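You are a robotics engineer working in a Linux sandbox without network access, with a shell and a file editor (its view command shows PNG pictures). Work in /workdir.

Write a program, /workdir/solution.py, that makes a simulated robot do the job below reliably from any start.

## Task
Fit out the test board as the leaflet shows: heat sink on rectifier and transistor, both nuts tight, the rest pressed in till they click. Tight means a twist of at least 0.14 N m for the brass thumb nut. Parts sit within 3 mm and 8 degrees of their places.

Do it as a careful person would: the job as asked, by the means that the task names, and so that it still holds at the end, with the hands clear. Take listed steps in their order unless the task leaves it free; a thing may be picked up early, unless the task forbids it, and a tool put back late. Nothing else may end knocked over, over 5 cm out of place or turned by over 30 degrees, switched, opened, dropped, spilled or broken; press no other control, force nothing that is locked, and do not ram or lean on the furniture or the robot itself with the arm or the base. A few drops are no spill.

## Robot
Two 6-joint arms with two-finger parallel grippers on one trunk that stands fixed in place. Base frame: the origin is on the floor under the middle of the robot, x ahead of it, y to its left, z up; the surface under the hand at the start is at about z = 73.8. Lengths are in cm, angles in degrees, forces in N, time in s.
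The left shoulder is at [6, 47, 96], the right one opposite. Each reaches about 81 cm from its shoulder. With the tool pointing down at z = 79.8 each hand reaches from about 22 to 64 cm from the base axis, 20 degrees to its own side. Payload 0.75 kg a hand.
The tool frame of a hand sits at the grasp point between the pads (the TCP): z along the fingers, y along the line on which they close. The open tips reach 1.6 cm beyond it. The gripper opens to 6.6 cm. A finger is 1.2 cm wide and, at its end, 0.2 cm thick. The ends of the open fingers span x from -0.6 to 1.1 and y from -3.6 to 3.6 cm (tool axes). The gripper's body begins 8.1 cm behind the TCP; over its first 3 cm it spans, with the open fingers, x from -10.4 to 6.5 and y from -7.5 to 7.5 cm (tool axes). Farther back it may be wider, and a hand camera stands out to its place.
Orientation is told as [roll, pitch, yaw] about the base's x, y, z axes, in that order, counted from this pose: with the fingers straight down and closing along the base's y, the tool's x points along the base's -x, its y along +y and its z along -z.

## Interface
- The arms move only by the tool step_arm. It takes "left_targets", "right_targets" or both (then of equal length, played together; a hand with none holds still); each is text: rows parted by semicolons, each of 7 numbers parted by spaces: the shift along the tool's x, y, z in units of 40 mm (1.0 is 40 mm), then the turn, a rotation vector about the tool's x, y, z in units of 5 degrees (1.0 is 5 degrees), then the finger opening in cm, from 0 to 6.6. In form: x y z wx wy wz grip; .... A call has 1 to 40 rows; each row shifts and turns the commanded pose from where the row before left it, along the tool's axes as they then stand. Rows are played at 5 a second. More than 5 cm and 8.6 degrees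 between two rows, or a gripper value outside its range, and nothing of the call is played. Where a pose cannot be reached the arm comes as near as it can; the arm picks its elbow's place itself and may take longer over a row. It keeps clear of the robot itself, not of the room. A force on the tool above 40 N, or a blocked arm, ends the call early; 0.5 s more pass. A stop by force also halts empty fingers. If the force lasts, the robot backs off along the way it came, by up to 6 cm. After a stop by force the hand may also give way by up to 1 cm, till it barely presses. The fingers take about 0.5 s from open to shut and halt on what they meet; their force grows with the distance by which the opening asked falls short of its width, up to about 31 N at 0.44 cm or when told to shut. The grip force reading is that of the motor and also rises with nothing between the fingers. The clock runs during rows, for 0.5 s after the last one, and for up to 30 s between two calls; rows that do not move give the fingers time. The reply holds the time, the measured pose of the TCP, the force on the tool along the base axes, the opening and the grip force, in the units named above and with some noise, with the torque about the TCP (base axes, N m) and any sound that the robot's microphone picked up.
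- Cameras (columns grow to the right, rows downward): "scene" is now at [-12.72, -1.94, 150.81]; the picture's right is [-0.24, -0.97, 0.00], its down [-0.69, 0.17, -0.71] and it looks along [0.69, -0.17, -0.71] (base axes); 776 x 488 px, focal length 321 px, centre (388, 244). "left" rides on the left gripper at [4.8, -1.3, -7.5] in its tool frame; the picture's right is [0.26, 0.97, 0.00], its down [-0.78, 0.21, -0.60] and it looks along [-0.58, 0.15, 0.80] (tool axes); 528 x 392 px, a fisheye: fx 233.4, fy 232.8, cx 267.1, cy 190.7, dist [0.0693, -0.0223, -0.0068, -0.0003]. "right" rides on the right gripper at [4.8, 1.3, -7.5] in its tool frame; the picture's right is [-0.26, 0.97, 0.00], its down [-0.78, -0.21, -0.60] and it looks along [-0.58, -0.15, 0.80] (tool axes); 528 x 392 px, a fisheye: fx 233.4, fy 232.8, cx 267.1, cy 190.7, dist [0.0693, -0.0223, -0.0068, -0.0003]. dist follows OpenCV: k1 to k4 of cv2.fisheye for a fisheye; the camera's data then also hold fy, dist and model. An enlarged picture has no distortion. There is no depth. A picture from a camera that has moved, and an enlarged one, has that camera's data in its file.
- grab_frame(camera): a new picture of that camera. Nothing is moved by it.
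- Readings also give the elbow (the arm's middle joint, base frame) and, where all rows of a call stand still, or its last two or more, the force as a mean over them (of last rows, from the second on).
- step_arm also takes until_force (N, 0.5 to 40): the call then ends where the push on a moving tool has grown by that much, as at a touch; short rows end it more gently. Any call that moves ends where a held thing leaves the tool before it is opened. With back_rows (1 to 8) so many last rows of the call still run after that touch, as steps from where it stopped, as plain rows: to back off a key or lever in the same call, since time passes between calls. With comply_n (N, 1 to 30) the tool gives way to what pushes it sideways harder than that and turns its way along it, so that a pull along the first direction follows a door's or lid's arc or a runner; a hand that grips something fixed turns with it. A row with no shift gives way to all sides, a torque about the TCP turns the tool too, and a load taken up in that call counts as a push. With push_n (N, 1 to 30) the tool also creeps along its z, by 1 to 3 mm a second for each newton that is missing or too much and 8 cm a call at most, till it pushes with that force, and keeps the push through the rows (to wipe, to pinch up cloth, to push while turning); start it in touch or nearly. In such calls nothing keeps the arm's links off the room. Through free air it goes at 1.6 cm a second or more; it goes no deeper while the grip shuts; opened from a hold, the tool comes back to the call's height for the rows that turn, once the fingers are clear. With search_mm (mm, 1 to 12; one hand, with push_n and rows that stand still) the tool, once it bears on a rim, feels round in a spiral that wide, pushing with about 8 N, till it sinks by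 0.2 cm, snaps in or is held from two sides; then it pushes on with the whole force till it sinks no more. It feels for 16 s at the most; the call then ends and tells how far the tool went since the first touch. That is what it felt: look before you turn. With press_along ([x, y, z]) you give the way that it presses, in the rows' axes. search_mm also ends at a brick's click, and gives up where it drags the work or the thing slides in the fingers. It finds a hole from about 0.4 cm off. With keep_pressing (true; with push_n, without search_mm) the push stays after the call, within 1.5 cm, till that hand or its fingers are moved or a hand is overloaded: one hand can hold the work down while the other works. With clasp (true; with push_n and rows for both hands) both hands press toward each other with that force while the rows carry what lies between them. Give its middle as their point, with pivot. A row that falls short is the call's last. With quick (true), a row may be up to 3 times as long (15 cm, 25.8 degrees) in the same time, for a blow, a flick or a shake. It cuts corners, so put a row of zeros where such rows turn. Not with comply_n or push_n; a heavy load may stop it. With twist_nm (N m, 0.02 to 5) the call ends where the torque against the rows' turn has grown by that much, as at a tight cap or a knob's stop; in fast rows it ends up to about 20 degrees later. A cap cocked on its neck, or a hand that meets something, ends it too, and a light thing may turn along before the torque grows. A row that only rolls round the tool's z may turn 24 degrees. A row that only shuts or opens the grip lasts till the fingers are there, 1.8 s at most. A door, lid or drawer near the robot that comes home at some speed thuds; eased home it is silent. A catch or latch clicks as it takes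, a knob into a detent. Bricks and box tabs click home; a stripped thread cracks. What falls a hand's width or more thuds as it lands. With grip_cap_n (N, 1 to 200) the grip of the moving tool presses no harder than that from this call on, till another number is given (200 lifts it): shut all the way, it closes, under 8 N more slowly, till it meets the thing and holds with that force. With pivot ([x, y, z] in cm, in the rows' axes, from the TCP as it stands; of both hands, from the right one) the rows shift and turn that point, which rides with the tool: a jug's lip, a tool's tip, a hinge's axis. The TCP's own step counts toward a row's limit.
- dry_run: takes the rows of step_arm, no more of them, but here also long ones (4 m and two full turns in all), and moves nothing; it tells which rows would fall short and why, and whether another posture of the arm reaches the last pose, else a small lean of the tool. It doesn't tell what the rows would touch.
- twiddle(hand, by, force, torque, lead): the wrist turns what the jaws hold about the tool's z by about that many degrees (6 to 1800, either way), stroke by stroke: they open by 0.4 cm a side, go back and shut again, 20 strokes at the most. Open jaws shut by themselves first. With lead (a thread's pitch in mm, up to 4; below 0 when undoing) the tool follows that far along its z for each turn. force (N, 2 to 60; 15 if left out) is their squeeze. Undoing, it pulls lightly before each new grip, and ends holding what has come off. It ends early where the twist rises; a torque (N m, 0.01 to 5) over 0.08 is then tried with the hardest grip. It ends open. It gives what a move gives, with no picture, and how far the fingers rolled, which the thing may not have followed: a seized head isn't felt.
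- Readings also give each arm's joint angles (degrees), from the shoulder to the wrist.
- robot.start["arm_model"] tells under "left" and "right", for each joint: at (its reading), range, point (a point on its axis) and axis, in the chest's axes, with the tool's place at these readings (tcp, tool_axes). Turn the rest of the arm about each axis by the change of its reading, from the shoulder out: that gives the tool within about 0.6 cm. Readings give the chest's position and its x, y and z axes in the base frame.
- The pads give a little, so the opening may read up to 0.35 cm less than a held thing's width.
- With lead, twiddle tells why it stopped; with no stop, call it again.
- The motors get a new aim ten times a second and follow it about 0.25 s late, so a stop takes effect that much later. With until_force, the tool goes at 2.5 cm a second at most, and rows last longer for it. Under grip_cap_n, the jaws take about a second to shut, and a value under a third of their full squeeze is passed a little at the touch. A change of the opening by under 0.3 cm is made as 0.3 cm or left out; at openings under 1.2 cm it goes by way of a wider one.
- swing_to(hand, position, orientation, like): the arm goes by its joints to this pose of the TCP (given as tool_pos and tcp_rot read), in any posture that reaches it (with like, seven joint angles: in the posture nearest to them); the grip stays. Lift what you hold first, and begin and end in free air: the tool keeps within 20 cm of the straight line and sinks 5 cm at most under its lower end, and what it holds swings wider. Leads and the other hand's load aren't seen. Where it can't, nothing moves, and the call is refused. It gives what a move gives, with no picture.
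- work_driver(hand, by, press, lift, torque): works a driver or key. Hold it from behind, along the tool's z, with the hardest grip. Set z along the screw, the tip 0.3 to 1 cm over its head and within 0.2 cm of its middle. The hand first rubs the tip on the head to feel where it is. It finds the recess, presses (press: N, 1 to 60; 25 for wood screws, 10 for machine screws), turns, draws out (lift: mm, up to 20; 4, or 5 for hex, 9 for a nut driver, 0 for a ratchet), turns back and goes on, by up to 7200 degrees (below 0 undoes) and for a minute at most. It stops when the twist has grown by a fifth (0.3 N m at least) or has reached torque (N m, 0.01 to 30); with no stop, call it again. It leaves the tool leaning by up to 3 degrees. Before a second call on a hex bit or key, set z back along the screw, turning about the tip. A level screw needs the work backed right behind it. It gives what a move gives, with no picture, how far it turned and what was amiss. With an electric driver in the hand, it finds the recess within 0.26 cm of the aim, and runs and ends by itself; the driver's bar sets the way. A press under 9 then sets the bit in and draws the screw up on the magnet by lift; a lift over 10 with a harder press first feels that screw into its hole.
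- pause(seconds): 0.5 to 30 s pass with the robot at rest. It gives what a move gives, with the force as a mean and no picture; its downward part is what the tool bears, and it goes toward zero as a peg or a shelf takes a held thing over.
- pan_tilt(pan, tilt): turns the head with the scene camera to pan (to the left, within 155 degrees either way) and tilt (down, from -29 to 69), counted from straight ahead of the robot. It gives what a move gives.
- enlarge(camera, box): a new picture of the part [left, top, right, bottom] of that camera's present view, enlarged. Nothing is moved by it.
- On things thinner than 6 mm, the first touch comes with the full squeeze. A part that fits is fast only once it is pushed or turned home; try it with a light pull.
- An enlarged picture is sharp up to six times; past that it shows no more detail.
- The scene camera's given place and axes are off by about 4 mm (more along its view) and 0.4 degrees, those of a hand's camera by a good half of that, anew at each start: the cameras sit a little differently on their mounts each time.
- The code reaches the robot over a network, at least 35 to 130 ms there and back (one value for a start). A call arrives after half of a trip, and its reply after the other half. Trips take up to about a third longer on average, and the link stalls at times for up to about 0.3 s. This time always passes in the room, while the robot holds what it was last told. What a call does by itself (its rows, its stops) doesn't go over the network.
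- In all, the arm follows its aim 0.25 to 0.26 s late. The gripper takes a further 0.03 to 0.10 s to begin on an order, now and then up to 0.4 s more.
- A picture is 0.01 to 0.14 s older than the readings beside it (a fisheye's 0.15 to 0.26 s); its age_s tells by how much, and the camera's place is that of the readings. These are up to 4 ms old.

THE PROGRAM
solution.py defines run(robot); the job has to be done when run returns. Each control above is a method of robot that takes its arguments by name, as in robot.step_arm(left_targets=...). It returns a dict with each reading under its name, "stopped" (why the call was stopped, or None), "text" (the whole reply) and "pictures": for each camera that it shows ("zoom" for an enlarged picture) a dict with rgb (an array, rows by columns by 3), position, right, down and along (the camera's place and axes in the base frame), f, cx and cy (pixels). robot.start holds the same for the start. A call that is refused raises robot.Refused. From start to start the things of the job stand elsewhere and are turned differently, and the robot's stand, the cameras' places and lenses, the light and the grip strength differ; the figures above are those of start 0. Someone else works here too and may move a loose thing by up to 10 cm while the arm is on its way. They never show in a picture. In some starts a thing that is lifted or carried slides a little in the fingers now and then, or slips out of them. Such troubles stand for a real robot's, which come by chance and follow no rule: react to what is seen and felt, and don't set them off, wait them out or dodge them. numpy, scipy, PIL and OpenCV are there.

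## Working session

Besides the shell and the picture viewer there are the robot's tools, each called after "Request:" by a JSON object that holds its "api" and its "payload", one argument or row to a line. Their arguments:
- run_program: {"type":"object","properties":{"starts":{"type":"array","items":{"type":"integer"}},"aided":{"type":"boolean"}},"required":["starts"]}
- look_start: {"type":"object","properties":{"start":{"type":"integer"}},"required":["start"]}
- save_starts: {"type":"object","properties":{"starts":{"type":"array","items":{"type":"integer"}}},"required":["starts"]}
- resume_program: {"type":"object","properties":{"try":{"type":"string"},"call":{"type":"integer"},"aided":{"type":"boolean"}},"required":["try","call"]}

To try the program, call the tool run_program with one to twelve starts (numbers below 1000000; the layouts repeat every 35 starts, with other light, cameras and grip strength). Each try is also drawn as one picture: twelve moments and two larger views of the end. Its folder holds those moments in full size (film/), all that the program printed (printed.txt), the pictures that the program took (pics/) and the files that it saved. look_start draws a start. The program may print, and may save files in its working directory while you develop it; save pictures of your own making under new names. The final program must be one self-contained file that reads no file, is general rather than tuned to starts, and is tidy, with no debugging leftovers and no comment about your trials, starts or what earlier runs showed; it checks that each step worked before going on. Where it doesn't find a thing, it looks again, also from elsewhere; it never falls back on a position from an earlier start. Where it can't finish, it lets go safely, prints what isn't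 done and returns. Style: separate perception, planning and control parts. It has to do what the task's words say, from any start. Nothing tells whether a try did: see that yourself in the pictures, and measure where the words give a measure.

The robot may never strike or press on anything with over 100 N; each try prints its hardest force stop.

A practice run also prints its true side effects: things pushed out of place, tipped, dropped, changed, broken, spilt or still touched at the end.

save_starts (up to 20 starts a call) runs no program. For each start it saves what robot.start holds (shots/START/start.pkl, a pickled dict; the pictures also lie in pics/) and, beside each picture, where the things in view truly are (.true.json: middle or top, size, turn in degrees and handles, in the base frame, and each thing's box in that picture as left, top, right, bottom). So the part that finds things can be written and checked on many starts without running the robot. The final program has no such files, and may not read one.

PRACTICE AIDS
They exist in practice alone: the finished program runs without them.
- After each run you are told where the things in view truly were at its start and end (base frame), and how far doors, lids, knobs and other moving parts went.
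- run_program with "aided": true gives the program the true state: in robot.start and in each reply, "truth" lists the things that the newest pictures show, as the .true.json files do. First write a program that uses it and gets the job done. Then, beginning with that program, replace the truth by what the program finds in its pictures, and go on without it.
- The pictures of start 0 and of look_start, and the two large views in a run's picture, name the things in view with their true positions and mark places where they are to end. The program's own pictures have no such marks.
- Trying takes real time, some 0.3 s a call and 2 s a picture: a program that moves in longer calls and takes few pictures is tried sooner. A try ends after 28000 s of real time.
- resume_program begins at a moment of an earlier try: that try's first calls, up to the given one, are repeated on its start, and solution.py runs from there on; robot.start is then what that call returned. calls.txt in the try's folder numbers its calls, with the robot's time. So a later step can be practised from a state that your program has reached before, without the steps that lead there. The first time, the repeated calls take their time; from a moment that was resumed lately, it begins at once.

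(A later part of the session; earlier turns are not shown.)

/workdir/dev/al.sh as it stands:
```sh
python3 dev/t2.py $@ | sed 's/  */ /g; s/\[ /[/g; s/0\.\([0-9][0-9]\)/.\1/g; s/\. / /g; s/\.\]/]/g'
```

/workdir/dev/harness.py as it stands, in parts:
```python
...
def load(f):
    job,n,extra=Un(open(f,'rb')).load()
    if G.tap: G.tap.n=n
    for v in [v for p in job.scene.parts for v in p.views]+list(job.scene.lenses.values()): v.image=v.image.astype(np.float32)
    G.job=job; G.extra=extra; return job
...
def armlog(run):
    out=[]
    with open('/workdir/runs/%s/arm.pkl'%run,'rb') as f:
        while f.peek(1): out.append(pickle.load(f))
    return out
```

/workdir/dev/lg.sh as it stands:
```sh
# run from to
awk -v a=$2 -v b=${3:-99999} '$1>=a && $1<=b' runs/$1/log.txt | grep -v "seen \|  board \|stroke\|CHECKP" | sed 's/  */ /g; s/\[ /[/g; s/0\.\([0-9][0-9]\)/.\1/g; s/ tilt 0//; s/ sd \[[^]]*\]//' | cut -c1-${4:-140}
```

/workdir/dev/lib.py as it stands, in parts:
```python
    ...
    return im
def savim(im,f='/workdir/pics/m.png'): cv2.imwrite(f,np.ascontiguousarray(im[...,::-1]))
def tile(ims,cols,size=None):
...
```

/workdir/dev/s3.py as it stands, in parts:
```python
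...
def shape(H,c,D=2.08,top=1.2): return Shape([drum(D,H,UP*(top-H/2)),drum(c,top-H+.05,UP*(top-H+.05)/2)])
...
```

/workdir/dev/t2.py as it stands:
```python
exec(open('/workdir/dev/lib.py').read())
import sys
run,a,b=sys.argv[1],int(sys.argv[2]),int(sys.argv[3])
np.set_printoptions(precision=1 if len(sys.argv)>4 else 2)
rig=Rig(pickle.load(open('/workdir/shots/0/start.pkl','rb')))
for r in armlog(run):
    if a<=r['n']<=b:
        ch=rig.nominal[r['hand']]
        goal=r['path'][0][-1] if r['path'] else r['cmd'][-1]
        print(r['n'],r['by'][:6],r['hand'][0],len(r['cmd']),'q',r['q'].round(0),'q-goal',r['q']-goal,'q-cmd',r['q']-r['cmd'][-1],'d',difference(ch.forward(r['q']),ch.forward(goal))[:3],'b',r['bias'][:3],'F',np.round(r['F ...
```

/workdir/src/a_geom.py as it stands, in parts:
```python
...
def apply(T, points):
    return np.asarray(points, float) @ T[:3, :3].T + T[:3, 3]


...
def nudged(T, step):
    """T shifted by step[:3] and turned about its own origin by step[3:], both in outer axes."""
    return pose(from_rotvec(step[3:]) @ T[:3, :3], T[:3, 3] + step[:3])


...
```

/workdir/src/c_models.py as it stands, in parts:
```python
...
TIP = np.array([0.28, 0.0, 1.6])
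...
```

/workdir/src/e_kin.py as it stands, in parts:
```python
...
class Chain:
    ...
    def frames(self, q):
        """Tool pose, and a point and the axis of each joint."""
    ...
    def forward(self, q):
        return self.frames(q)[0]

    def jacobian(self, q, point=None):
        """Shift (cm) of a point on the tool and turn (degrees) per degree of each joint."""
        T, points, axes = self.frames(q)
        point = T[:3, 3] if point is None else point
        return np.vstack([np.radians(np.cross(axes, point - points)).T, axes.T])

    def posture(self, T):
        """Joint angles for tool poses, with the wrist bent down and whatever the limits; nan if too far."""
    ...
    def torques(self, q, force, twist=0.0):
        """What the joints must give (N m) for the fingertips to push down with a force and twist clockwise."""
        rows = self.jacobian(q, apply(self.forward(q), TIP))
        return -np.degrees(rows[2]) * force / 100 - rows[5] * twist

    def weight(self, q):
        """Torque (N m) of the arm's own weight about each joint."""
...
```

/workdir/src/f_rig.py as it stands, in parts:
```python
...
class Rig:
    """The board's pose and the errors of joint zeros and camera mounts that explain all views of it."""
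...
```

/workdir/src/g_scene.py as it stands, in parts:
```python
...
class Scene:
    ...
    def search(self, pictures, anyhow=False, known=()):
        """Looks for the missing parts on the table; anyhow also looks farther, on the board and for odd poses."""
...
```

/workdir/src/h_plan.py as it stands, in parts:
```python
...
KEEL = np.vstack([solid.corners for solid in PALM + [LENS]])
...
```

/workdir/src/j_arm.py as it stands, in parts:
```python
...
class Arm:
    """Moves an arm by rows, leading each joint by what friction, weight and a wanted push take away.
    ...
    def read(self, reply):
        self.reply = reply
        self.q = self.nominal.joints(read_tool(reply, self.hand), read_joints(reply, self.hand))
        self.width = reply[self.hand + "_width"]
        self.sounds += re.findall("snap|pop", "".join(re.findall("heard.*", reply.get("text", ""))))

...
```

```bash
cd /workdir && cat src/g_find.py; for s in 0 1 3 5 7 10; do grep -h "in hand" runs/040_start$s/log.txt | python3 -c "
import sys,re
for l in sys.stdin:
    v=list(map(float,re.search(r'\[(.*)\]',l)[1].split()))
    if max(map(abs,v[:3]))>.3 or max(map(abs,v[3:]))>3: print($s,re.sub(' +',' ',l.strip()))
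"; done
```

```text
# =============================================================================================
# Perception: finding parts
# =============================================================================================

def ramp(value, low, high):
    return np.clip((value - low) / (high - low), 0, 1)


class Features:
    """Edge directions and colour likeness of a view, at a coarse scale around a point.

    lenience is the share of a match's score that doesn't depend on colour, which glare can spoil.
    """

    PIXELS_PER_CM, PAD = 16, 150

    def __init__(self, view, point, lenience=0.15):
        self.view, self.lenience = view, lenience
        self.zoom = min(1.0, self.PIXELS_PER_CM * norm(point - view.eye) / view.focal[0])
        image = cv2.resize(view.image, None, fx=self.zoom, fy=self.zoom, interpolation=cv2.INTER_AREA)
        tones = np.log(image + 25.0)
        gx, gy = (cv2.Sobel(tones, cv2.CV_32F, dx, 1 - dx, scale=1 / 8) for dx in (1, 0))
        xx, yy, xy = (cv2.GaussianBlur(product.sum(2), (0, 0), 1.0) for product in (gx * gx, gy * gy, gx * gy))
        self.stride = image.shape[1] + 2 * self.PAD
        edges = (xx - yy + 2j * xy) / (xx + yy + 0.02 ** 2)
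        self.edges, self.busy = self.padded(edges), self.padded(cv2.blur(np.abs(edges) ** 2, (71, 71)))
        self.hue, saturation, self.value = cv2.split(cv2.cvtColor(image, cv2.COLOR_RGB2HSV))
        self.saturation = saturation * self.value / (self.value + 15)
        self.likenesses = {}

    def padded(self, image):
        return np.pad(image, self.PAD).ravel()

    def likeness(self, colour):
        """How well each pixel could be of that colour, in whatever light."""
        if colour not in self.likenesses:
            hue, saturation, value = cv2.cvtColor(np.float32([[colour]]), cv2.COLOR_RGB2HSV)[0, 0]
            if saturation > 0.2:
                like = np.exp(-0.5 * (wrapped(self.hue - hue) / 13) ** 2) * ramp(self.saturation / saturation, 0.3, 0.7)
            else:
                like = ramp(self.value, 150, 95) if value < 100 else ramp(self.value, 45, 90)
                like = like * ramp(self.saturation, 0.35, 0.2)
            self.likenesses[colour] = self.padded(like.astype(np.float32))
        return self.likenesses[colour]

    def places(self, points):
        """Where points lie in the padded maps."""
        pixels = np.clip(self.view.project(points), 0, self.view.size - 1)
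        return np.rint((pixels + 0.5) * self.zoom - 0.5 + self.PAD).astype(int) @ (1, self.stride)

    def match(self, kind, T, centres):
        """How well a part turned like T, with its middle at each of the centres, explains the picture."""
        view, centre = self.view, apply(T, kind.middle)
        eye, origin = apply(inverse(T), view.eye), view.project(centre)
        bases = self.places(centres)

        def gathered(image, points):
            offsets = np.rint((view.project(points) - origin) * self.zoom).clip(2 - self.PAD, self.PAD - 2)
            return image[(offsets.astype(int) @ (1, self.stride))[:, None] + bases]

        index, points, across, outline = kind.coarse.seen_from(eye)
        points = apply(T, points)
        free = view.unblocked(points)
        if free.sum() < 8:
            return np.zeros(len(centres))
        index, points, across, outline = index[free], points[free], across[free], outline[free]
        along = (view.project(points + 0.01 * kind.coarse.tangents[index] @ T[:3, :3].T) - view.project(points))
        along = along @ (1, -1j)
        weights = kind.coarse.lengths[index] * np.abs(along) * np.where(outline, 1.0, 0.5)
        phases = -along ** 2 / np.maximum(np.abs(along), 1e-9) ** 2
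        edges = ((weights * phases / weights.sum()).astype(np.complex64) @ gathered(self.edges, points)).real
        inside, count = 0.0, 1e-6
        for colour, spots in kind.coloured_spots(eye):
            spots = apply(T, spots)
            likes = gathered(self.likeness(colour), spots[view.unblocked(spots)])
            inside, count = inside + likes.sum(0), count + len(likes)
        ring = (points + 0.25 * across @ T[:3, :3].T)[outline][::2]
        outside = gathered(self.likeness(kind.colour), ring).sum(0) / max(len(ring), 1)
        colouring = self.lenience + (1 - self.lenience) * inside / count
        return np.maximum(edges, 0) * colouring * (1 - kind.bleed * outside)


def grid(reach, step, axes=np.eye(3)[:2]):
    """Shifts within a square around nothing, along two axes."""
    steps = np.arange(-round(reach / step), round(reach / step) + 1) * step
    return np.array(list(itertools.product(steps, repeat=2))) @ axes


def best_matches(features, kind, poses, shifts, count=1, apart=0.4):
    """The best among shifted copies of some poses, with their scores; no two lie close together."""
    centres = apply(poses[0], kind.middle) + shifts
    scores = np.array([features.match(kind, T, apply(T, kind.middle) + shifts) for T in poses])
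    best, found = scores.max(0), []
    while len(found) < count and best.max() > 0:
        i = best.argmax()
        found.append((shifted(poses[scores[:, i].argmax()], shifts[i]), best[i]))
        best[np.linalg.norm(centres - centres[i], axis=1) < apart] = 0
    return found


def turned(T, point, axis, angles):
    """Copies of a pose turned about a line through a point."""
    return [pose(None, point) @ pose(from_rotvec(axis * angle)) @ shifted(T, -point) for angle in angles]


def marking(features, kind, T, normal):
    """Evidence that a face of a part bears print or a lid: from -1 (plain) over 0 (not seen well) to 1."""
    view, axis = features.view, int(np.abs(normal).argmax())
    spans = kind.size * ((0.75, 0.55, 0.6) if kind.folds else (0.45, 0.45, 0.45))
    steps = [np.arange(-span / 2, span / 2, 0.04) for span in np.delete(spans, axis)]
    plane = np.stack(np.meshgrid(*steps), -1) @ np.delete(np.eye(3), axis, 0)
    points = apply(T, plane + kind.middle + normal * kind.size / 2)
    ray = view.eye - points.mean((0, 1))
    facing = unit(ray) @ T[:3, :3] @ normal
    if facing < 0.15 or view.shows(points[::3, ::3].reshape(-1, 3)).mean() < 0.9:
        return 0.0
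    sharpness = ramp(facing * view.focal[0] / norm(ray), 4, 14) * ramp(facing, 0.15, 0.4)
    colours = sample(view.image, view.project(points))
    if kind.lid:
        paleness = (colours.min(-1) + 10) / (colours.max(-1) + 10)
        return float(sharpness * np.clip((paleness.mean() - 0.62) / 0.12, -1, 1))
    tones = cv2.GaussianBlur(np.log(colours + 25.0), (0, 0), 0.8)
    texture = np.sqrt(((tones - cv2.GaussianBlur(tones, (0, 0), 4.0)) ** 2).mean())
    return float(sharpness * np.clip((texture - 0.027) / 0.012, -1, 1))


class Sighting:
    """A part fitted to a picture, turned so that the end with the mark is its top.

    sureness tells how clearly the picture shows which end that is.
    """

    def __init__(self, features, kind, fit):
        self.kind, self.pose, self.support = kind, fit.pose, fit.support
        self.centre = apply(fit.pose, kind.middle)
        self.merit = features.match(kind, fit.pose, self.centre[None])[0] * fit.support
        self.sureness = 0.0 if kind.marked else 9.0
        if kind.marked and self.merit > 0.1:
            self.sureness = marking(features, kind, fit.pose, UP) - marking(features, kind, fit.pose, -UP)
            if self.sureness < 0:
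                self.pose, self.sureness = fit.pose @ kind.upended, -self.sureness
            if kind.folds:
                sides = max(marking(features, kind, fit.pose, np.array([0.0, k, 0.0])) for k in (-1, 1))
                self.merit *= 1 - 0.4 * max(sides, 0.0)
            self.merit *= 1 - 0.4 * min(self.sureness, 1.0) * (self.pose[2, 2] < -0.7)


def refined(features, kind, T, reach=0.4, rise=0.12):
    """The sighting of a part that lies near T, in about the same way."""
    poses = turned(T, apply(T, kind.middle), UP, (0, -4, 4, -8, 8))
    starts = [start for start, _ in best_matches(features, kind, poses, grid(reach, 0.08), 2, 0.25)] or [T]
    fits = [fit_shape([features.view], kind.shape, start, (1, 1, rise, 3, 3, 8), (0.25, 0.18, 0.12, 0.08, 0.05),
                      pivot=apply(start, kind.middle)) for start in starts]
    return max((Sighting(features, kind, fit) for fit in fits), key=lambda sighting: sighting.merit)


def candidates(features, kind, spots, height, anyhow):
    """Rough poses, with their scores, at which a part may rest on a level top near some spots."""
    centres = np.c_[spots, np.full(len(spots), height + kind.size.min() / 2)]
    likeness = features.likeness(kind.colour)
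    keep = np.max([likeness[features.places(centres + by)] for by in grid(0.5, 0.5)[::2]], 0) > 0.5
    keep &= features.busy[features.places(centres)] > 0.05
    if not keep.any():
        return []
    anchor = centres[keep].mean(0)
    poses = [shifted(T, np.r_[anchor[:2], height]) for T, usual in WAYS_TO_LIE[kind] if usual or anyhow]
    return best_matches(features, kind, poses, centres[keep] - anchor, 3, 1.5)


def search_area(pictures, kind, low, high, allowed, height, anyhow, count=6):
    """The best sightings of a kind of part in the features of some pictures, at allowed spots between two corners."""
    found = []
    for window in itertools.product(*(np.array_split(np.arange(a, b, 0.22), math.ceil((b - a) / 10))
                                      for a, b in zip(low, high))):
        spots = np.stack(np.meshgrid(*window), -1).reshape(-1, 2)
        spots = spots[allowed(spots)]
        above = np.c_[spots, np.full(len(spots), height + 1.0)]
        features = max(pictures, key=lambda f: sum(f.view.shows(above[::23], border).sum() for border in (5, 25, 50)))
        spots = spots[features.view.shows(above, 8)]
        if len(spots):
            found += [(score, T, features) for T, score in candidates(features, kind, spots, height, anyhow)]
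    sightings, tried = [], []
    for score, T, features in sorted(found, key=lambda entry: -entry[0]):
        centre = apply(T, kind.middle)
        if score > 0.15 and len(tried) < count and all(norm(centre - other) > 1.2 for other in tried):
            tried.append(centre)
            sightings.append(refined(features, kind, T))
    return sightings


def examined(features, kind, T, height, thorough):
    """The best sighting near a pose in a close view; thorough also tries other ways to lie, and leaning."""
    best, centre = refined(features, kind, T, 1.0), apply(T, kind.middle)
    if not thorough:
        return best
    ways = {}
    for way, _ in WAYS_TO_LIE[kind]:
        ways.setdefault(tuple(np.round(way[2, :3], 2)), []).append(shifted(way, np.r_[centre[:2], height]))
    for poses in ways.values():
        for start, _ in best_matches(features, kind, poses, grid(1.6, 0.16)):
            other = refined(features, kind, start, 0.2)
            best = other if other.merit > 1.1 * best.merit else best
    if best.support < 0.85:
        leaning = [T for heading in range(0, 180, 30) for T in
                   turned(best.pose, best.centre, turn("z", heading)[0], (-16, -8, 8, 16))]
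        leaning = [shifted(T, UP * (height - apply(T, kind.corners)[:, 2].min())) for T in leaning]
        for start, _ in best_matches(features, kind, leaning, grid(0.8, 0.08), 2, 0.2):
            other = refined(features, kind, start, 0.2, 0.3)
            best = other if other.merit > 1.15 * best.merit else best
    return best


def found_in_hand(view, kind, grip):
    """The fit of a held part, searched around the pose it had; the view and the poses are told in the tool's frame."""
    def fitted(start):
        return fit_shape([view], kind.shape, start, (0.12, 0.2, 0.12, 0.6, 1.8, 1.2), pivot=TIP)

    best = fitted(grip)
    if best.support < 0.75:
        features = Features(view, apply(grip, kind.middle), 0.5)
        poses = turned(grip, TIP, np.eye(3)[1], range(-40, 41, 4))
        for start, _ in best_matches(features, kind, poses, grid(0.9, 0.06, np.eye(3)[[0, 2]]), 3, 0.3):
            other = fitted(start)
            best = other if other.support > best.support + 0.1 else best
    return best
0 89 in hand [-0.02 0.01 0.91 0.12 25.22 -0.35] sup 0.94 len 8.9
0 635 in hand [ 0.02 -0.00 0.16 -0.00 3.06 -0.33] sup 0.89 len 15.9
0 758 in hand [-0.03 -0.13 -0.23 0.01 -4.06 -0.22] sup 0.84 len 14.7
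0 784 in hand [ 0.51 -0.04 0.62 -0.01 41.39 -0.10] sup 0.73 len 14.0
1 92 in hand [ 0.23 -0.04 0.19 0.01 8.29 0.02] sup 0.96 len 7.1
3 834 in hand [ 0.45 0.06 0.05 -0.06 6.57 -0.26] sup 0.87 len 6.3
5 567 in hand [ 0.20 0.00 -0.08 -0.07 3.86 -0.01] sup 0.94 len 5.7
10 528 in hand [ 0.16 0.05 0.55 -0.01 16.35 -0.05] sup 0.92 len 2.2
10 605 in hand [ 1.00 0.10 -0.36 0.03 16.84 0.13] sup 0.84 len 4.6
10 944 in hand [ -0.12 -0.00 -0.16 -0.13 -10.22 -1.32] sup 0.88 len 31.1
```

```bash
cd /workdir && cat > dev/ovs.py <<'EOF'
import sys,glob,cv2,numpy as np
S=int(sys.argv[1]); fs=[]
for a in sys.argv[2:]:
    run,r=a.split(':'); r=list(map(int,r.split('-')))
    fs+=[f for f in sorted(glob.glob('/workdir/runs/%s/ov/*.jpg'%run.replace('_','_start'))) if r[0]<=int(f.split('/')[-1][:4])<=r[-1]]
ims=[]
for f in fs:
    m=cv2.imread(f); k=S/max(m.shape[:2]); m=cv2.resize(m,None,fx=k,fy=k,interpolation=cv2.INTER_AREA); W=np.zeros((S,S,3),np.uint8); W[:m.shape[0],:m.shape[1]]=m
    cv2.putText(W,f.split('start')[1].split('/')[0]+':'+f.split('/')[-1][:4],(3,14),0,.5,(0,255,255),2); ims.append(W)
c=min(len(ims),1400//S)
while len(ims)%c: ims.append(ims[0]*0)
cv2.imwrite('/workdir/pics/m.png',np.vstack([np.hstack(ims[i:i+c]) for i in range(0,len(ims),c)]))
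EOF
python3 dev/ovs.py 340 040_0:87-90 040_0:784 040_10:526-529 040_10:588-595 040_10:673; grep "examine" runs/040_start10/log.txt | awk '$1>575 && $1<670' | cut -c1-100
```

```text
584 examine blue can merit 0.71 sup 0.95 sure 0.4 [ 0.21 -0.15 -0.16] 
586 examine blue can merit 0.71 sup 0.96 sure 0.2 [ 0.14  0.22 -0.01] 
588 examine blue can merit 0.65 sup 0.97 sure 1.0 [-0.00  0.02  0.06] 
590 examine blue can merit 0.56 sup 0.97 sure 1.0 [0.01 0.02 0.03] 
655 examine blue can merit 0.55 sup 0.96 sure 0.6 [-0.02 -0.22 -0.04] 
665 examine blue can merit 0.40 sup 0.83 sure 0.5 [-0.13  0.03 -0.06] 
```

View /workdir/pics/m.png

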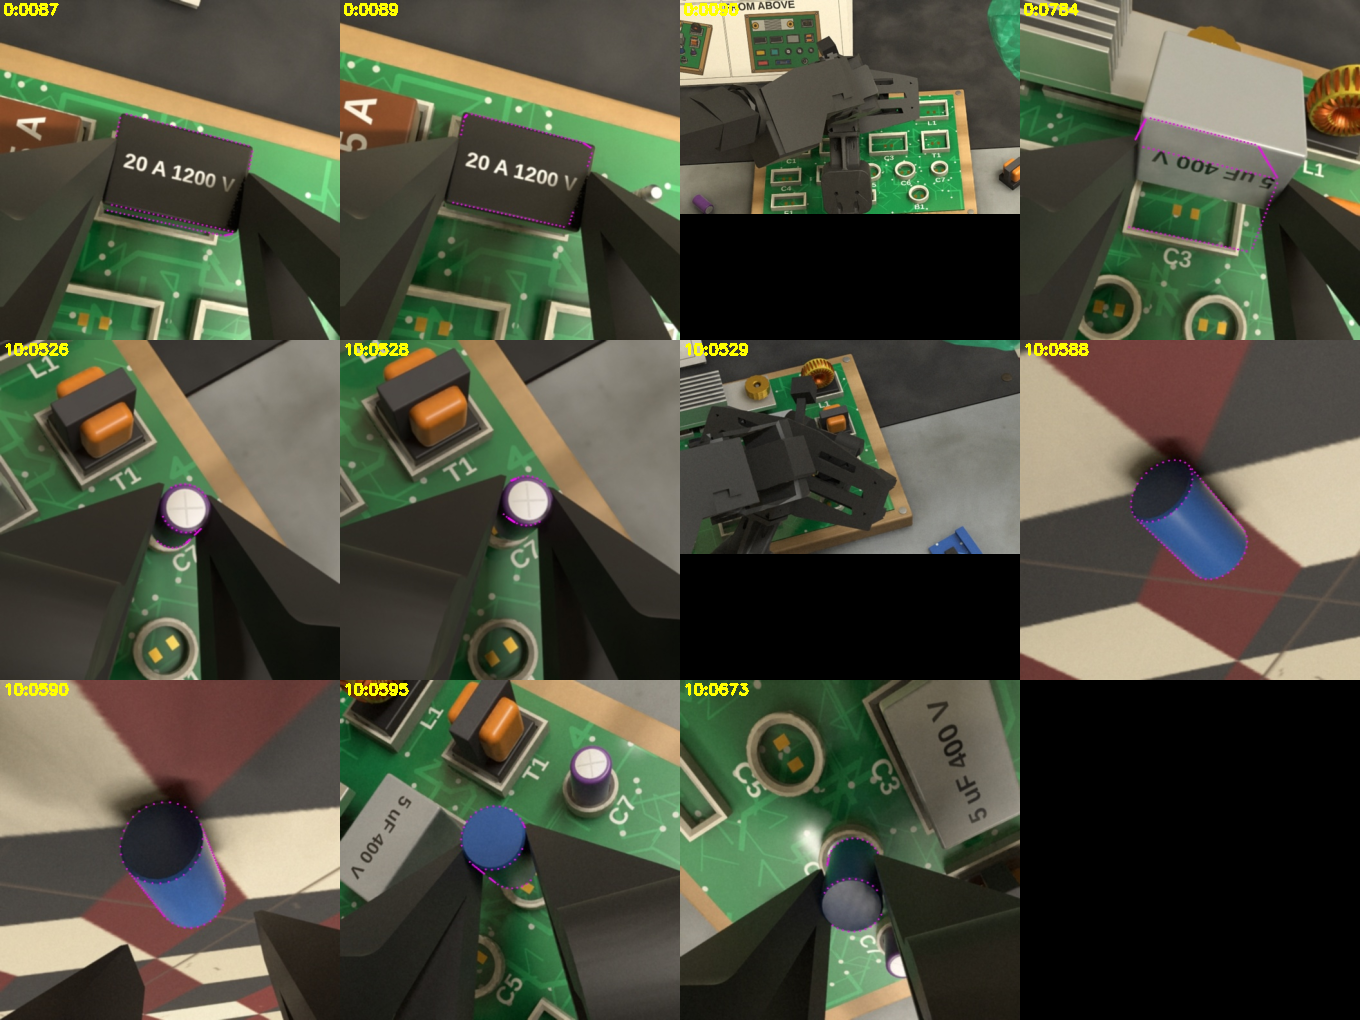

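```bash
cd /workdir && f() { bash dev/lg.sh $1 $2 $3 130 | grep -v "flat\|examine\|arrive\|width"| sed 's/yaw [-0-9]*//; s/\.00/0/g' | cut -c1-120; echo; }; f 040_start1 88 96; f 040_start3 828 840; f 040_start0 756 784 | grep -v peck;  f 040_start10 735 752;  f 040_start10 815 830; f 040_start10 930 960
```

```text
90 in hand [.22 -.02 -.09 .03 -.61 -.01] sup .97 len 8.7
92 in hand [.23 -.04 .19 .01 8.29 .02] sup .96 len 7.1
93 on board rectifier [.01 -.01 .03 .03 .05 .02] sup .97 len 7.1 true [-.20 -.10 .94]  tilt 1
94 rim [-0 -.45] -> [.14 .02] z -.17 true [.10 -.50 .54]  tilt 8
95 peck [0 0] -> [-.01 .02] drop .35 [-.21 .15 .17] true [-.10 -0 .24]  tilt 8
96 sink 2.5 [.14 -.01 -0 -.03 -.26 -.15] [] true [.10 -0 .14]  tilt 8

828 <step_arm> heard: snap
828 sink 22.0 [-.18 -.17 -.15 -6.28 4.02 5.18] ['snap'] true [0 .10 .04]  tilt 3
829 <step_arm> heard: pop
832 in hand [.05 .01 0 .01 -.48 .03] sup .73 len 6.1
834 in hand [.45 .06 .05 -.06 6.57 -.26] sup .87 len 6.3
835 on board blue can [-0 -.02 .05 -.06 -.17 -.01] sup .87 len 6.3 true [0 -.10 1.64]  tilt 5
836 rim [.12 -.43] -> [.13 -.24] z -.09 true [.20 -.60 .64]  tilt 2
837 peck [0 0] -> [.03 -.06] drop .23 [-.94 .43 10] true [0 0 .44]  tilt 3
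838 on [.03 -.07] drop .22 true [0 0 .44]  tilt 2
839 peck [-.04 .04] -> [-.10 -.37] drop .02 [-.93 -.06 .18] true [-.10 -.30 .64]  tilt 2
840 peck [-.04 .04] -> [-.07 0] drop .11 [-.97 .45 .90] true [-.10 .10 .54]  tilt 3

756 <step_arm> stops so far: 1, the hardest at 57 N
757 <step_arm> stops so far: 1, the hardest at 57 N
758 in hand [-.03 -.13 -.23 .01 -4.06 -.22] sup .84 len 14.7
759 <step_arm> stops so far: 1, the hardest at 57 N
760 in hand [.02 -.02 -.03 .03 -.12 .12] sup .86 len 14.8
761 on board grey capacitor [-.01 -.01 .02 .16 .08 .01] sup .86 len 14.8 true [0 0 1.14]  tilt 6
762 <step_arm> stops so far: 1, the hardest at 57 N
762 rim [-0 -.45] -> [.02 -.14] z .44 true [.30 -.70 .64]  tilt 6
763 <step_arm> stops so far: 1, the hardest at 57 N
764 <step_arm> stops so far: 1, the hardest at 57 N
764 on [.02 .12] drop .14 true [.30 0 .54]  tilt 6
765 <step_arm> stops so far: 1, the hardest at 57 N
766 <step_arm> stops so far: 1, the hardest at 57 N
766 on [.02 -.13] drop -.01 true [.30 -.30 .64]  tilt 6
767 <step_arm> stops so far: 1, the hardest at 57 N
768 <step_arm> stops so far: 1, the hardest at 57 N
768 on [-.04 .11] drop .12 true [.30 0 .54]  tilt 6
769 <step_arm> stops so far: 1, the hardest at 57 N
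770 <step_arm> stops so far: 1, the hardest at 57 N
770 on [-.01 .10] drop .15 true [.30 0 .54]  tilt 6
771 <step_arm> stops so far: 1, the hardest at 57 N
772 <step_arm> stops so far: 1, the hardest at 57 N
772 on [.03 .12] drop .15 true [.30 0 .54]  tilt 6
773 <step_arm> stops so far: 1, the hardest at 57 N
774 <step_arm> stops so far: 1, the hardest at 57 N
774 on [.08 .11] drop .13 true [.40 0 .54]  tilt 6
775 <step_arm> stops so far: 1, the hardest at 57 N
776 in hand [-0 -.03 -.12 .01 -1.34 .10] sup .77 len 14.8
777 on board grey capacitor [-.08 -.20 .22 -1.47 -.02 .03] sup .84 len 14.8 true [.20 -.10 .94]  tilt 6
778 <step_arm> stops so far: 1, the hardest at 57 N
778 rim [-0 -.45] -> [.16 -.22] z .71 true [.70 -.80 .74]  tilt 9
779 <step_arm> stops so far: 1, the hardest at 57 N
780 <step_arm> stops so far: 1, the hardest at 57 N
780 sink 22.0 [-1.71 -.17 -1.22 -5.13 6.56 4.49] [] true [-.50 .10 .24]  tilt 69
781 <step_arm> stops so far: 1, the hardest at 57 N
782 <step_arm> stops so far: 1, the hardest at 57 N
783 <step_arm> stops so far: 1, the hardest at 57 N
784 in hand [.51 -.04 .62 -.01 41.39 -.10] sup .73 len 14.0
784 would collide or not reach
784 MISHAP the grey capacitor has turned in the fingers ['advance', 'bring', 'click', 'feel_way_in', 'carry']

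742 survey: missing []
744 plan blue can right stage cost 4.9 w 1.6 lean 45 45 room 27 15
746 plan blue can right stage cost 4.9 w 1.6 lean 45 45 room 30 20
748 plan blue can right stage cost 4.8 w 1.6 lean 41 45 room 31 20

817 in hand [-.14 -.03 -.03 -.01 -.34 -.04] sup .97 len 5.4
819 in hand [-.14 -.04 -.03 .03 -.35 .13] sup .97 len 5.4
820 on board blue can [-.01 .01 .01 .20 .09 -0] sup .93 len 10.9 true [-.20 .20 1.14] 
821 rim [-.45 .01] -> [.05 -.03] z -.02 true [-.40 0 .64] 
822 peck [0 0] -> [.01 .09] drop .08 [.05 -.58 -.60] true [0 .10 .44] 
823 peck [0 -.04] -> [.02 0] drop .38 [.41 -.62 -.40] true [0 0 .24]  tilt 1
824 <step_arm> stopped in row 10 (left hand): the force on the tool passed its limit at 40 N (the readings are from afte
824 MISHAP the left arm stopped: stopped in row 10 (left hand): the force on the tool passed its limit at 40 N (the read
825 <step_arm> heard: pop stops so far: 1, the hardest at 40 N
826 <step_arm> stops so far: 1, the hardest at 40 N
827 <swing_to> stops so far: 1, the hardest at 40 N
828 <step_arm> stops so far: 1, the hardest at 40 N

930 <step_arm> stops so far: 1, the hardest at 40 N
931 <step_arm> stops so far: 1, the hardest at 40 N
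932 <step_arm> stops so far: 1, the hardest at 40 N
933 in hand [-.01 -.05 .05 -.03 .71 .25] sup .76 len 30.3
934 <step_arm> stops so far: 1, the hardest at 40 N
935 in hand [-.03 -.03 .01 -.03 -.13 .09] sup .87 len 30.3
936 on board control card [-0 0 -.01 -.03 .02 -.01] sup .87 len 30.3 true [.10 0 1.64] 
937 <step_arm> stops so far: 1, the hardest at 40 N
937 rim [-.01 -.45] -> [.07 .14] z -.07 true [0 -.30 .64]  tilt 1
938 <step_arm> stops so far: 1, the hardest at 40 N
938 peck [0 0] -> [.01 .05] drop .14 [.59 .73 -.93] true [0 0 .44] 
939 <step_arm> stops so far: 1, the hardest at 40 N
939 on [-.01 .01] drop .54 true [0 0 .14]  tilt 1
940 <step_arm> right hand out of reach, approached as far as the arm can: row 7 (row 7: the arm would meet the robot's b
940 sink 22.0 [-.08 .02 -.14 1.63 2.39 -2.20] ['snap'] true [0 0 .04] 
941 <step_arm> heard: pop stops so far: 1, the hardest at 40 N
942 <step_arm> stops so far: 1, the hardest at 40 N
943 <step_arm> stops so far: 1, the hardest at 40 N
944 in hand [-.12 -0 -.16 -.13 -1.22 -1.32] sup .88 len 31.1
944 would collide or not reach
945 <step_arm> stops so far: 1, the hardest at 40 N
946 in hand [-.01 -.01 .03 .12 -.20 -.03] sup .87 len 31.2
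947 on board control card [-0 -0 0 .05 .13 .14] sup .82 len 35.5 true [.50 1.30 3.54]  tilt 4
948 <step_arm> stops so far: 1, the hardest at 40 N
948 rim [.01 -.45] -> [.48 .78] z 1.33 true [.30 .30 1.94]  tilt 3
949 <step_arm> stops so far: 1, the hardest at 40 N
949 peck [0 0] -> [.02 .60] drop -1.46 [.39 -3.25 2.66] true [-.20 .60 3.44]  tilt 3
950 <step_arm> stops so far: 1, the hardest at 40 N
950 peck [0 0] -> [.12 .17] drop -1.30 [.36 -3.08 2.04] true [0 .10 4.64]  tilt 3
951 <step_arm> stops so far: 1, the hardest at 40 N
951 peck [0 0] -> [0 .32] drop -1.35 [.65 -2.93 2.38] true [-.20 .30 5.84]  tilt 3
952 <step_arm> stops so far: 1, the hardest at 40 N
952 peck [0 0] -> [-.15 .16] drop -1.30 [.71 -2.82 2.11] true [-.30 .10 7.04]  tilt 3
953 <step_arm> stops so far: 1, the hardest at 40 N
953 peck [0 -.04] -> [-.11 .24] drop -1.40 [.55 -3.10 2.33] true [-.30 .20 8.24]  tilt 3
954 <step_arm> stops so far: 1, the hardest at 40 N
954 peck [0 -.04] -> [-.34 .38] drop -1.51 [1.14 -30 2.20] true [-.50 .30 9.64]  tilt 3
955 <step_arm> stops so far: 1, the hardest at 40 N
956 in hand [-.01 -0 .02 .12 -.21 .02] sup .88 len 31.2
957 on board control card [-.01 .01 -.01 -.11 .23 .19] sup .83 len 35.7 true [.40 1.10 3.64]  tilt 4
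958 <step_arm> stops so far: 1, the hardest at 40 N
958 rim [.01 -.45] -> [.44 .73] z 1.14 true [.30 .20 1.74]  tilt 3
959 <step_arm> stops so far: 1, the hardest at 40 N
959 peck [0 0] -> [-.12 .46] drop -1.18 [.31 -2.96 2.24] true [-.30 .40 2.94]  tilt 3
960 <step_arm> stops so far: 1, the hardest at 40 N
960 peck [0 0] -> [.02 .15] drop -1.35 [.44 -2.98 1.87] true [-.10 .10 4.24]  tilt 3
```

```bash
cd /workdir && for s in 0 3 5 7 10; do python3 - <<EOF
import re
name=''
for l in open('runs/040_start$s/log.txt'):
    t=l.split()
    if len(t)>2 and t[1]=='plan' and 'final' in l: name=t[2][:6]+' l'+t[-4]; p=0
    if len(t)>2 and t[1]=='peck': p+=1
    if len(t)>2 and t[1]=='sink':
        v=list(map(float,re.search(r'\[(.*?)\]',l)[1].split())); snd=re.findall('snap|pop',l)
        print('%s p%d z%.1f r%.0f %s;'%(name,p,v[2],sum(x*x for x in v[3:])**.5,''.join(x[0] for x in snd)),end=' '); p=0
print()
EOF
done
```

```text
rectif l30 p1 z0.0 r1 ; transi l40 p1 z0.0 r0 ; heat l35 p2 z0.0 r0 ; choke l50 p19 z-0.1 r10 s; transf l30 p4 z-0.0 r7 s; grey l45 p7 z-1.2 r9 ; 
rectif l15 p1 z0.0 r0 ; transi l20 p1 z-0.1 r0 ; heat l15 p1 z-0.0 r0 ; choke l50 p1 z-0.2 r11 s; transf l35 p1 z-0.2 r7 s; grey l45 p1 z-0.3 r8 s; grey l45 p2 z-0.3 r8 sps; black l5 p1 z0.1 r0 ; black l5 p1 z-0.0 r0 s; black l45 p1 z-0.1 r5 s; purple l45 p1 z-0.3 r7 s; blue l45 p1 z-0.1 r5 s; blue l45 p1 z-0.1 r9 s; blue l45 p4 z-0.1 r8 sps; relay l30 p4 z0.0 r6 ; relay l30 p2 z0.1 r6 ; yellow l50 p4 z-0.0 r4 ; yellow l50 p5 z-0.0 r4 s; buzzer l20 p5 z-0.1 r1 s; contro l0 p8 z-0.1 r0 s; fuse l0 p3 z-0.0 r0 s; 
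rectif l20 p1 z-0.1 r0 ; transi l20 p1 z-0.0 r0 ; heat l15 p1 z-0.0 r0 ; choke l45 p5 z-0.1 r8 s; transf l0 p1 z-0.0 r0 s; grey l45 p1 z-0.5 r9 s; black l45 p2 z-0.3 r9 s; black l45 p1 z-0.6 r8 s; purple l55 p1 z-0.1 r6 s; blue l5 p1 z-0.0 r1 ps; blue l45 p1 z-0.4 r7 s; relay l10 p2 z-0.0 r2 s; yellow l55 p1 z-0.1 r6 s; 
rectif l0 p1 z-0.0 r0 ; transi l0 p1 z-0.1 r0 ; heat l0 p1 z-0.0 r0 ; choke l45 p2 z-0.2 r8 s; transf l30 p1 z-0.1 r5 s; transf l30 p1 z-0.1 r4 sps; 
rectif l25 p2 z-0.0 r0 ; transi l15 p1 z-0.1 r0 ; heat l20 p1 z-0.0 r0 ; choke l45 p1 z-0.2 r7 s; transf l0 p1 z-0.1 r0 s; grey l50 p1 z-0.5 r7 s; black l60 p2 z-0.1 r7 s; black l60 p2 z-0.2 r7 sp; black l45 p1 z-0.5 r8 s; purple l0 p7 z-0.1 r0 s; blue l45 p1 z-0.3 r10 ; blue l0 p11 z-0.0 r0 ; blue l0 p9 z-0.1 r0 ; blue l45 p6 z-0.1 r4 s; blue l0 p2 z-0.1 r0 ps; relay l0 p2 z-0.0 r0 s; yellow l45 p1 z-0.2 r8 s; buzzer l0 p1 z-0.1 r0 s; contro l50 p1 z-0.1 r4 s; 
```

```bash
cd /workdir && cat > dev/t7.py <<'EOF'
exec(open('/workdir/dev/lib.py').read())
import sys
np.set_printoptions(precision=1)
rig=Rig(pickle.load(open('/workdir/shots/0/start.pkl','rb'))); A=[]
for run in sys.argv[1:]:
    for r in armlog(run):
        if r['by']!='bear_down' or not r['path']: continue
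        ch=rig.nominal[r['hand']]; goal=r['path'][0][-1]; tq=r['path'][1][-1]
        F=tq[1]/ch.torques(goal,1)[1]
        if F<15: continue
        A.append((r,ch,goal,tq))
        if len(A)%2: print(r['hand'][0],r['q'].round(0).astype(int),'ff',Arm.GIVE*tq,'q-goal',r['q']-goal,'F',np.round(r['F']).astype(int))
pickle.dump([(r,g,t) for r,c,g,t in A],open('/tmp/press.pkl','wb'))
EOF
python3 dev/t7.py 040_start{3,5,7} | sed 's/  */ /g; s/\[ /[/g'
```

```text
l [48 66 45 -43 45 -94] ff [0.0 3.3 2.1 14.5 0.5 0.0] q-goal [-1.4 -0.4 -2.0 10.1 -0.3 -0.2] F [15 -9 25]
l [47 51 75 -51 36 -83] ff [0.0 2.9 1.9 11.5 -0.5 0.0] q-goal [-1.0 -0.6 -0.5 7.5 -1.5 -0.3] F [12 -5 21]
l [35 59 46 2 71 -143] ff [0.0 2.8 1.7 1.0 0.5 0.0] q-goal [0.1 -0.3 0.3 -0.1 -0.2 0.5] F [-1 3 13]
l [39 41 98 -75 27 -65] ff [0.0 2.6 1.7 8.0 -2.2 0.0] q-goal [-0.5 -0.2 -0.7 4.8 -1.1 -0.4] F [7 -1 23]
r [55 58 63 -47 23 -114] ff [-0.0 3.3 2.2 7.0 2.2 0.0] q-goal [-0.4 -0.0 -0.6 4.1 0.1 0.8] F [6 4 19]
l [50 50 73 -37 49 -82] ff [0.0 2.7 1.7 12.5 -0.7 0.0] q-goal [-1.6 -0.5 -1.5 7.8 -0.4 -1.1] F [9 -1 29]
l [27 45 81 36 45 94] ff [0.0 2.6 1.6 -9.3 0.2 -0.0] q-goal [1.4 -0.5 -0.7 -5.6 -0.6 1.0] F [2 -9 28]
l [44 39 107 -93 33 -43] ff [0.0 2.5 1.5 7.9 -4.2 0.0] q-goal [-0.5 -0.6 -0.9 4.6 -1.9 -1.3] F [10 -2 27]
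l [31 47 69 4 64 33] ff [0.0 3.7 2.2 -0.2 -0.1 0.0] q-goal [-0.1 0.0 -0.1 -0.2 0.0 0.0] F [-1 0 33]
l [40 50 64 4 66 -138] ff [0.0 2.6 1.5 0.2 0.0 -0.0] q-goal [0.0 -0.0 0.1 -0.0 -0.2 -0.1] F [4 -1 24]
r [51 44 84 -48 37 -83] ff [-0.0 2.7 1.8 10.8 -0.7 0.0] q-goal [-1.0 -0.5 -0.8 7.0 -1.1 0.1] F [6 0 28]
r [59 47 79 -46 44 100] ff [-0.0 2.7 1.7 12.4 -1.1 -0.0] q-goal [-1.2 -0.7 -0.5 7.9 -1.8 -0.5] F [14 9 22]
l [59 43 92 -63 39 -63] ff [0.0 2.5 1.6 11.3 -2.3 -0.0] q-goal [-1.1 -0.4 -1.0 7.6 -2.1 -0.7] F [9 -5 23]
r [63 54 64 -28 69 -68] ff [-0.0 2.5 1.4 14.7 -1.9 0.0] q-goal [-1.6 -0.8 -0.8 9.7 -1.8 0.2] F [0 2 1]
l [44 46 86 63 33 79] ff [0.0 2.8 1.8 -10.0 -1.3 0.0] q-goal [0.7 -0.2 -0.9 -6.9 -1.3 0.7] F [2 -8 22]
l [66 43 100 -80 48 -42] ff [0.0 2.4 1.3 11.4 -4.4 0.0] q-goal [-0.8 -1.0 -1.3 6.0 -2.1 -1.0] F [10 -5 31]
r [50 60 51 22 45 125] ff [-0.0 3.1 2.0 -7.8 2.3 -0.0] q-goal [1.0 -0.1 -0.5 -4.5 -0.0 0.5] F [13 22 17]
```

```bash
cd /workdir && cat > dev/t8.py <<'EOF'
exec(open('/workdir/dev/lib.py').read())
import sys
from scipy.optimize import least_squares
rig=Rig(pickle.load(open('/workdir/shots/0/start.pkl','rb'))); A=[]
for run in sys.argv[1:]:
    for r in armlog(run):
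        if r['by']!='bear_down' or not r['path']: continue
        ch=rig.nominal[r['hand']]; goal=r['path'][0][-1]; tq=r['path'][1][-1]
        if tq[1]/ch.torques(goal,1)[1]<15 or r['F'][2]<8: continue
        cmd=ch.posture(nudged(ch.forward(r['cmd'][-1]),-r['bias'])); q=r['q']
        J=ch.jacobian(q,apply(ch.forward(q),TIP)); Jf=np.degrees(J[:3])/100
        dev=cmd-q+Arm.SAG*ch.weight(q)
        tcp=ch.forward(q)[:3,3]; Jt=ch.jacobian(q)
        tau=-(np.degrees(Jt[:3]).T@np.array(r['F'])/100+Jt[3:].T@np.array(r['M']))
        A.append((dev,Jf,tau,np.array(r['F']),run))
dev=np.array([a[0] for a in A]); tau=np.array([a[2] for a in A])
for j in range(6):
    X=np.c_[tau[:,j],np.sign(tau[:,j])]; c=np.linalg.lstsq(X,dev[:,j],rcond=None)[0]; c1=np.linalg.lstsq(X[:,:1],dev[:,j],rcond=None)[0]
    print(j,c,c1,'rms',(dev[:,j]-X@c).std().round(2),'tau rms',np.sqrt((tau[:,j]**2).mean()).round(2))
for j in (3,4): print(np.c_[tau[:,j],dev[:,j]][np.argsort(tau[:,j])][::3].T)
EOF
python3 dev/t8.py 040_start{0,3,5,7,10}
```

```text
0 [ 0.59 -0.05] [0.57] rms 0.29 tau rms 1.85
1 [0.16 1.44] [0.25] rms 0.25 tau rms 15.34
2 [0.17 0.68] [0.24] rms 0.39 tau rms 9.82
3 [1.09 0.15] [1.12] rms 0.84 tau rms 3.19
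4 [0.52 0.05] [0.54] rms 0.5 tau rms 1.96
5 [ 1.59 -0.22] [1.27] rms 0.37 tau rms 0.52
[[-3.74 -2.61 -1.57 -0.39 -0.26 -0.08  0.02  0.19  0.44  2.52  3.00  3.21  3.32  3.70  4.06  4.32  4.99  6.32]
 [-3.71 -3.12 -2.72  0.04 -0.16 -0.19  0.20  0.26  0.98  3.09  3.18  3.69  3.12  3.72  4.31  4.79  5.46  6.76]]
[[-3.73 -2.42 -1.96 -1.38 -0.88 -0.31 -0.05  0.09  0.47  0.56  0.62  0.84  0.98  1.24  1.55  1.97  2.99  4.14]
 [-2.27 -1.72 -1.25 -0.75 -0.32 -0.81  0.00  0.54  0.32 -0.12  0.16  0.06 -0.21  0.73  2.08 -0.09  2.62  1.67]]
```

```bash
cd /workdir && grep -h "out of reach" runs/040_start*/log.txt | grep -v MISHAP | cut -c1-260 | grep -v "joint\|stretched" | head; bash dev/al.sh 040_start10 937 943 | sed 's/\.00//g' | cut -c1-200; python3 - <<'EOF'
exec(open('/workdir/dev/lib.py').read())
rig=Rig(pickle.load(open('/workdir/shots/0/start.pkl','rb')))
for r in armlog('040_start10'):
    if r['n'] in (940,):
        ch=rig.nominal[r['hand']]
        for q in (r['cmd'][3],r['cmd'][6]):
            T,p,a=ch.frames(q); print(q,'\n',T[:3],p[2:4]); P=apply(T,KEEL); print(P[P[:,0].argsort()[:3]],P[P[:,2].argsort()[:3]])
EOF
bash dev/lg.sh 040_start10 900 933 130 | grep -v "<step\|flat"
```

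```text
940   <step_arm>  right hand out of reach, approached as far as the arm can: row 7 (row 7: the arm would meet the robot's body; short by 0.9 cm and 2.0 degrees) heard: snap stops so far: 1, the hardest at 40 N
937 bear_d r 14 q [72 44 94 -71 49 -56] q-goal [-.04 -.02 -.37 .31 .09 .14] q-cmd [-.43 -.29 -.25 -.31 1.03 -.97] d [.07 .13 .14] b [-.17 -.17 -.57] F [-2 -6 9]
938 bear_d r 12 q [72 45 93 -69 5 -57] q-goal [-.19 .08 -.75 1.44 -.03 -.48] q-cmd [-.58 -.18 -.64 .79 .92 -1.58] d [.06 .12 .01] b [-.17 -.17 -.57] F [- -7 5]
939 bear_d r 7 q [72 45 93 -7 49 -56] q-goal [-.05 .16 -.27 .28 -.07 .29] q-cmd [-.44 -.11 -.94 -.35 .88 -.80] d [.02 .06 -.08] b [-.17 -.17 -.57] F [2 1 5]
940 bear_d r 10 q [71 45 92 -67 49 -57] q-goal [-.58 -.37 -.92 3.76 -.75 -1.08] q-cmd [-.97 -2.85 -2.29 -8.26 2.96 -1.40] d [.01 .04 -] b [-.17 -.17 -.57] F [7 1 17]
941 relax r 2 q [72 45 92 -72 5 -58] q-goal [.32 .43 -.62 -3.93 1.90 -1.41] q-cmd [.32 .43 -.62 -3.93 1.90 -1.41] d [.64 .39 .82] b [-.17 -.17 -.57] F [-  -2]
942 follow r 6 q [72 42 92 -76 51 -59] q-goal [.15 -1.17 -.34 -5.40 .90 -.33] q-cmd [.11 -.30 -.54 -4.71 1.32 -1.14] d [.86 1.10 2.34] b [-.17 -.16 -.56] F [- -1 -1]
943 follow r 7 q [72 42 93 -73 52 -59] q-goal [.53 -.40 -.55 -4.90 1.38 -.04] q-cmd [.39 .56 -1.21 -4.19 1.92 -1.41] d [.59 1 1.67] b [-.33 -.32 -.68] F [ 2 -4]
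[ 72.38  46.29  93.69 -67.87  48.15 -55.41] 
 [[ 0.69 -0.01  0.72 34.08]
 [-0.01 -1.00 -0.00 -4.13]
 [ 0.72 -0.00 -0.69 75.65]] [[ 13.81 -22.42 112.43]
 [ 19.65  -4.04  89.46]]
[[15.36 -7.00 89.38]
 [15.41 -1.00 89.39]
 [17.80 -6.40 75.57]] [[20.01 -6.42 74.70]
 [20.05 -1.62 74.71]
 [17.80 -6.40 75.57]]
[ 72.38  47.36  94.23 -62.37  46.69 -55.49] 
 [[ 0.75 -0.07  0.66 32.80]
 [-0.05 -1.00 -0.04 -5.18]
 [ 0.66 -0.00 -0.75 73.52]] [[ 13.90 -22.13 111.95]
 [ 19.54  -4.37  88.44]]
[[15.10 -7.08 88.69]
 [15.50 -1.09 88.72]
 [16.45 -6.50 74.74]] [[18.58 -6.63 73.69]
 [18.90 -1.85 73.72]
 [16.45 -6.50 74.74]]
902 examine buzzer merit .81 sup .96 sure 1.0 [.07 -.05 -.00] 
902 plan buzzer right final cost 1.6 w 1.5 lean 0 0 room 14 14
904 examine buzzer merit .72 sup .94 sure 1.0 [-.07 -.01 .01] 
906 arrive [-.04 -.07 -.02] [-.15 .26 .10]
907 width 1.35 1.5
910 in hand [-.01 -.03 .01 -.03 -.33 .00] sup .89 len 4.3
912 in hand [-.00 -.03 .01 -.03 -.09 .00] sup .92 len 4.3
913 on board buzzer [.02 .00 -.01 .10 -.03 .00] sup .94 len 7.7 true [-.10 -.20 1.49] yaw 44
914 rim [.22 -.39] -> [-.02 .13] z -.07 true [.20 -.30 .59] yaw 44 tilt 1
915 peck [.00 .00] -> [.00 -.02] drop .26 [-.01 -.31 -.26] true [.00 -.00 .29] yaw 43
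916 on [.05 .04] drop .48 true [.00 -.00 .09] yaw 44
917 sink 22.0 [-.00 -.03 -.08 -.03 -.11 .15] ['snap'] true [.00 -.00 -.01] yaw 43
923 examine control card merit .55 sup .94 sure 9.0 [-.05 .01 .05] 
923 plan control card right final cost 3.7 w 4.4 lean 48 50 room 20 25
926 examine control card merit .56 sup .95 sure 9.0 [-.01 -.13 .03] 
929 arrive [.08 .05 .23] [-.10 -.26 .26]
930 width 4.3 4.4
933 in hand [-.01 -.05 .05 -.03 .71 .25] sup .76 len 30.3
```

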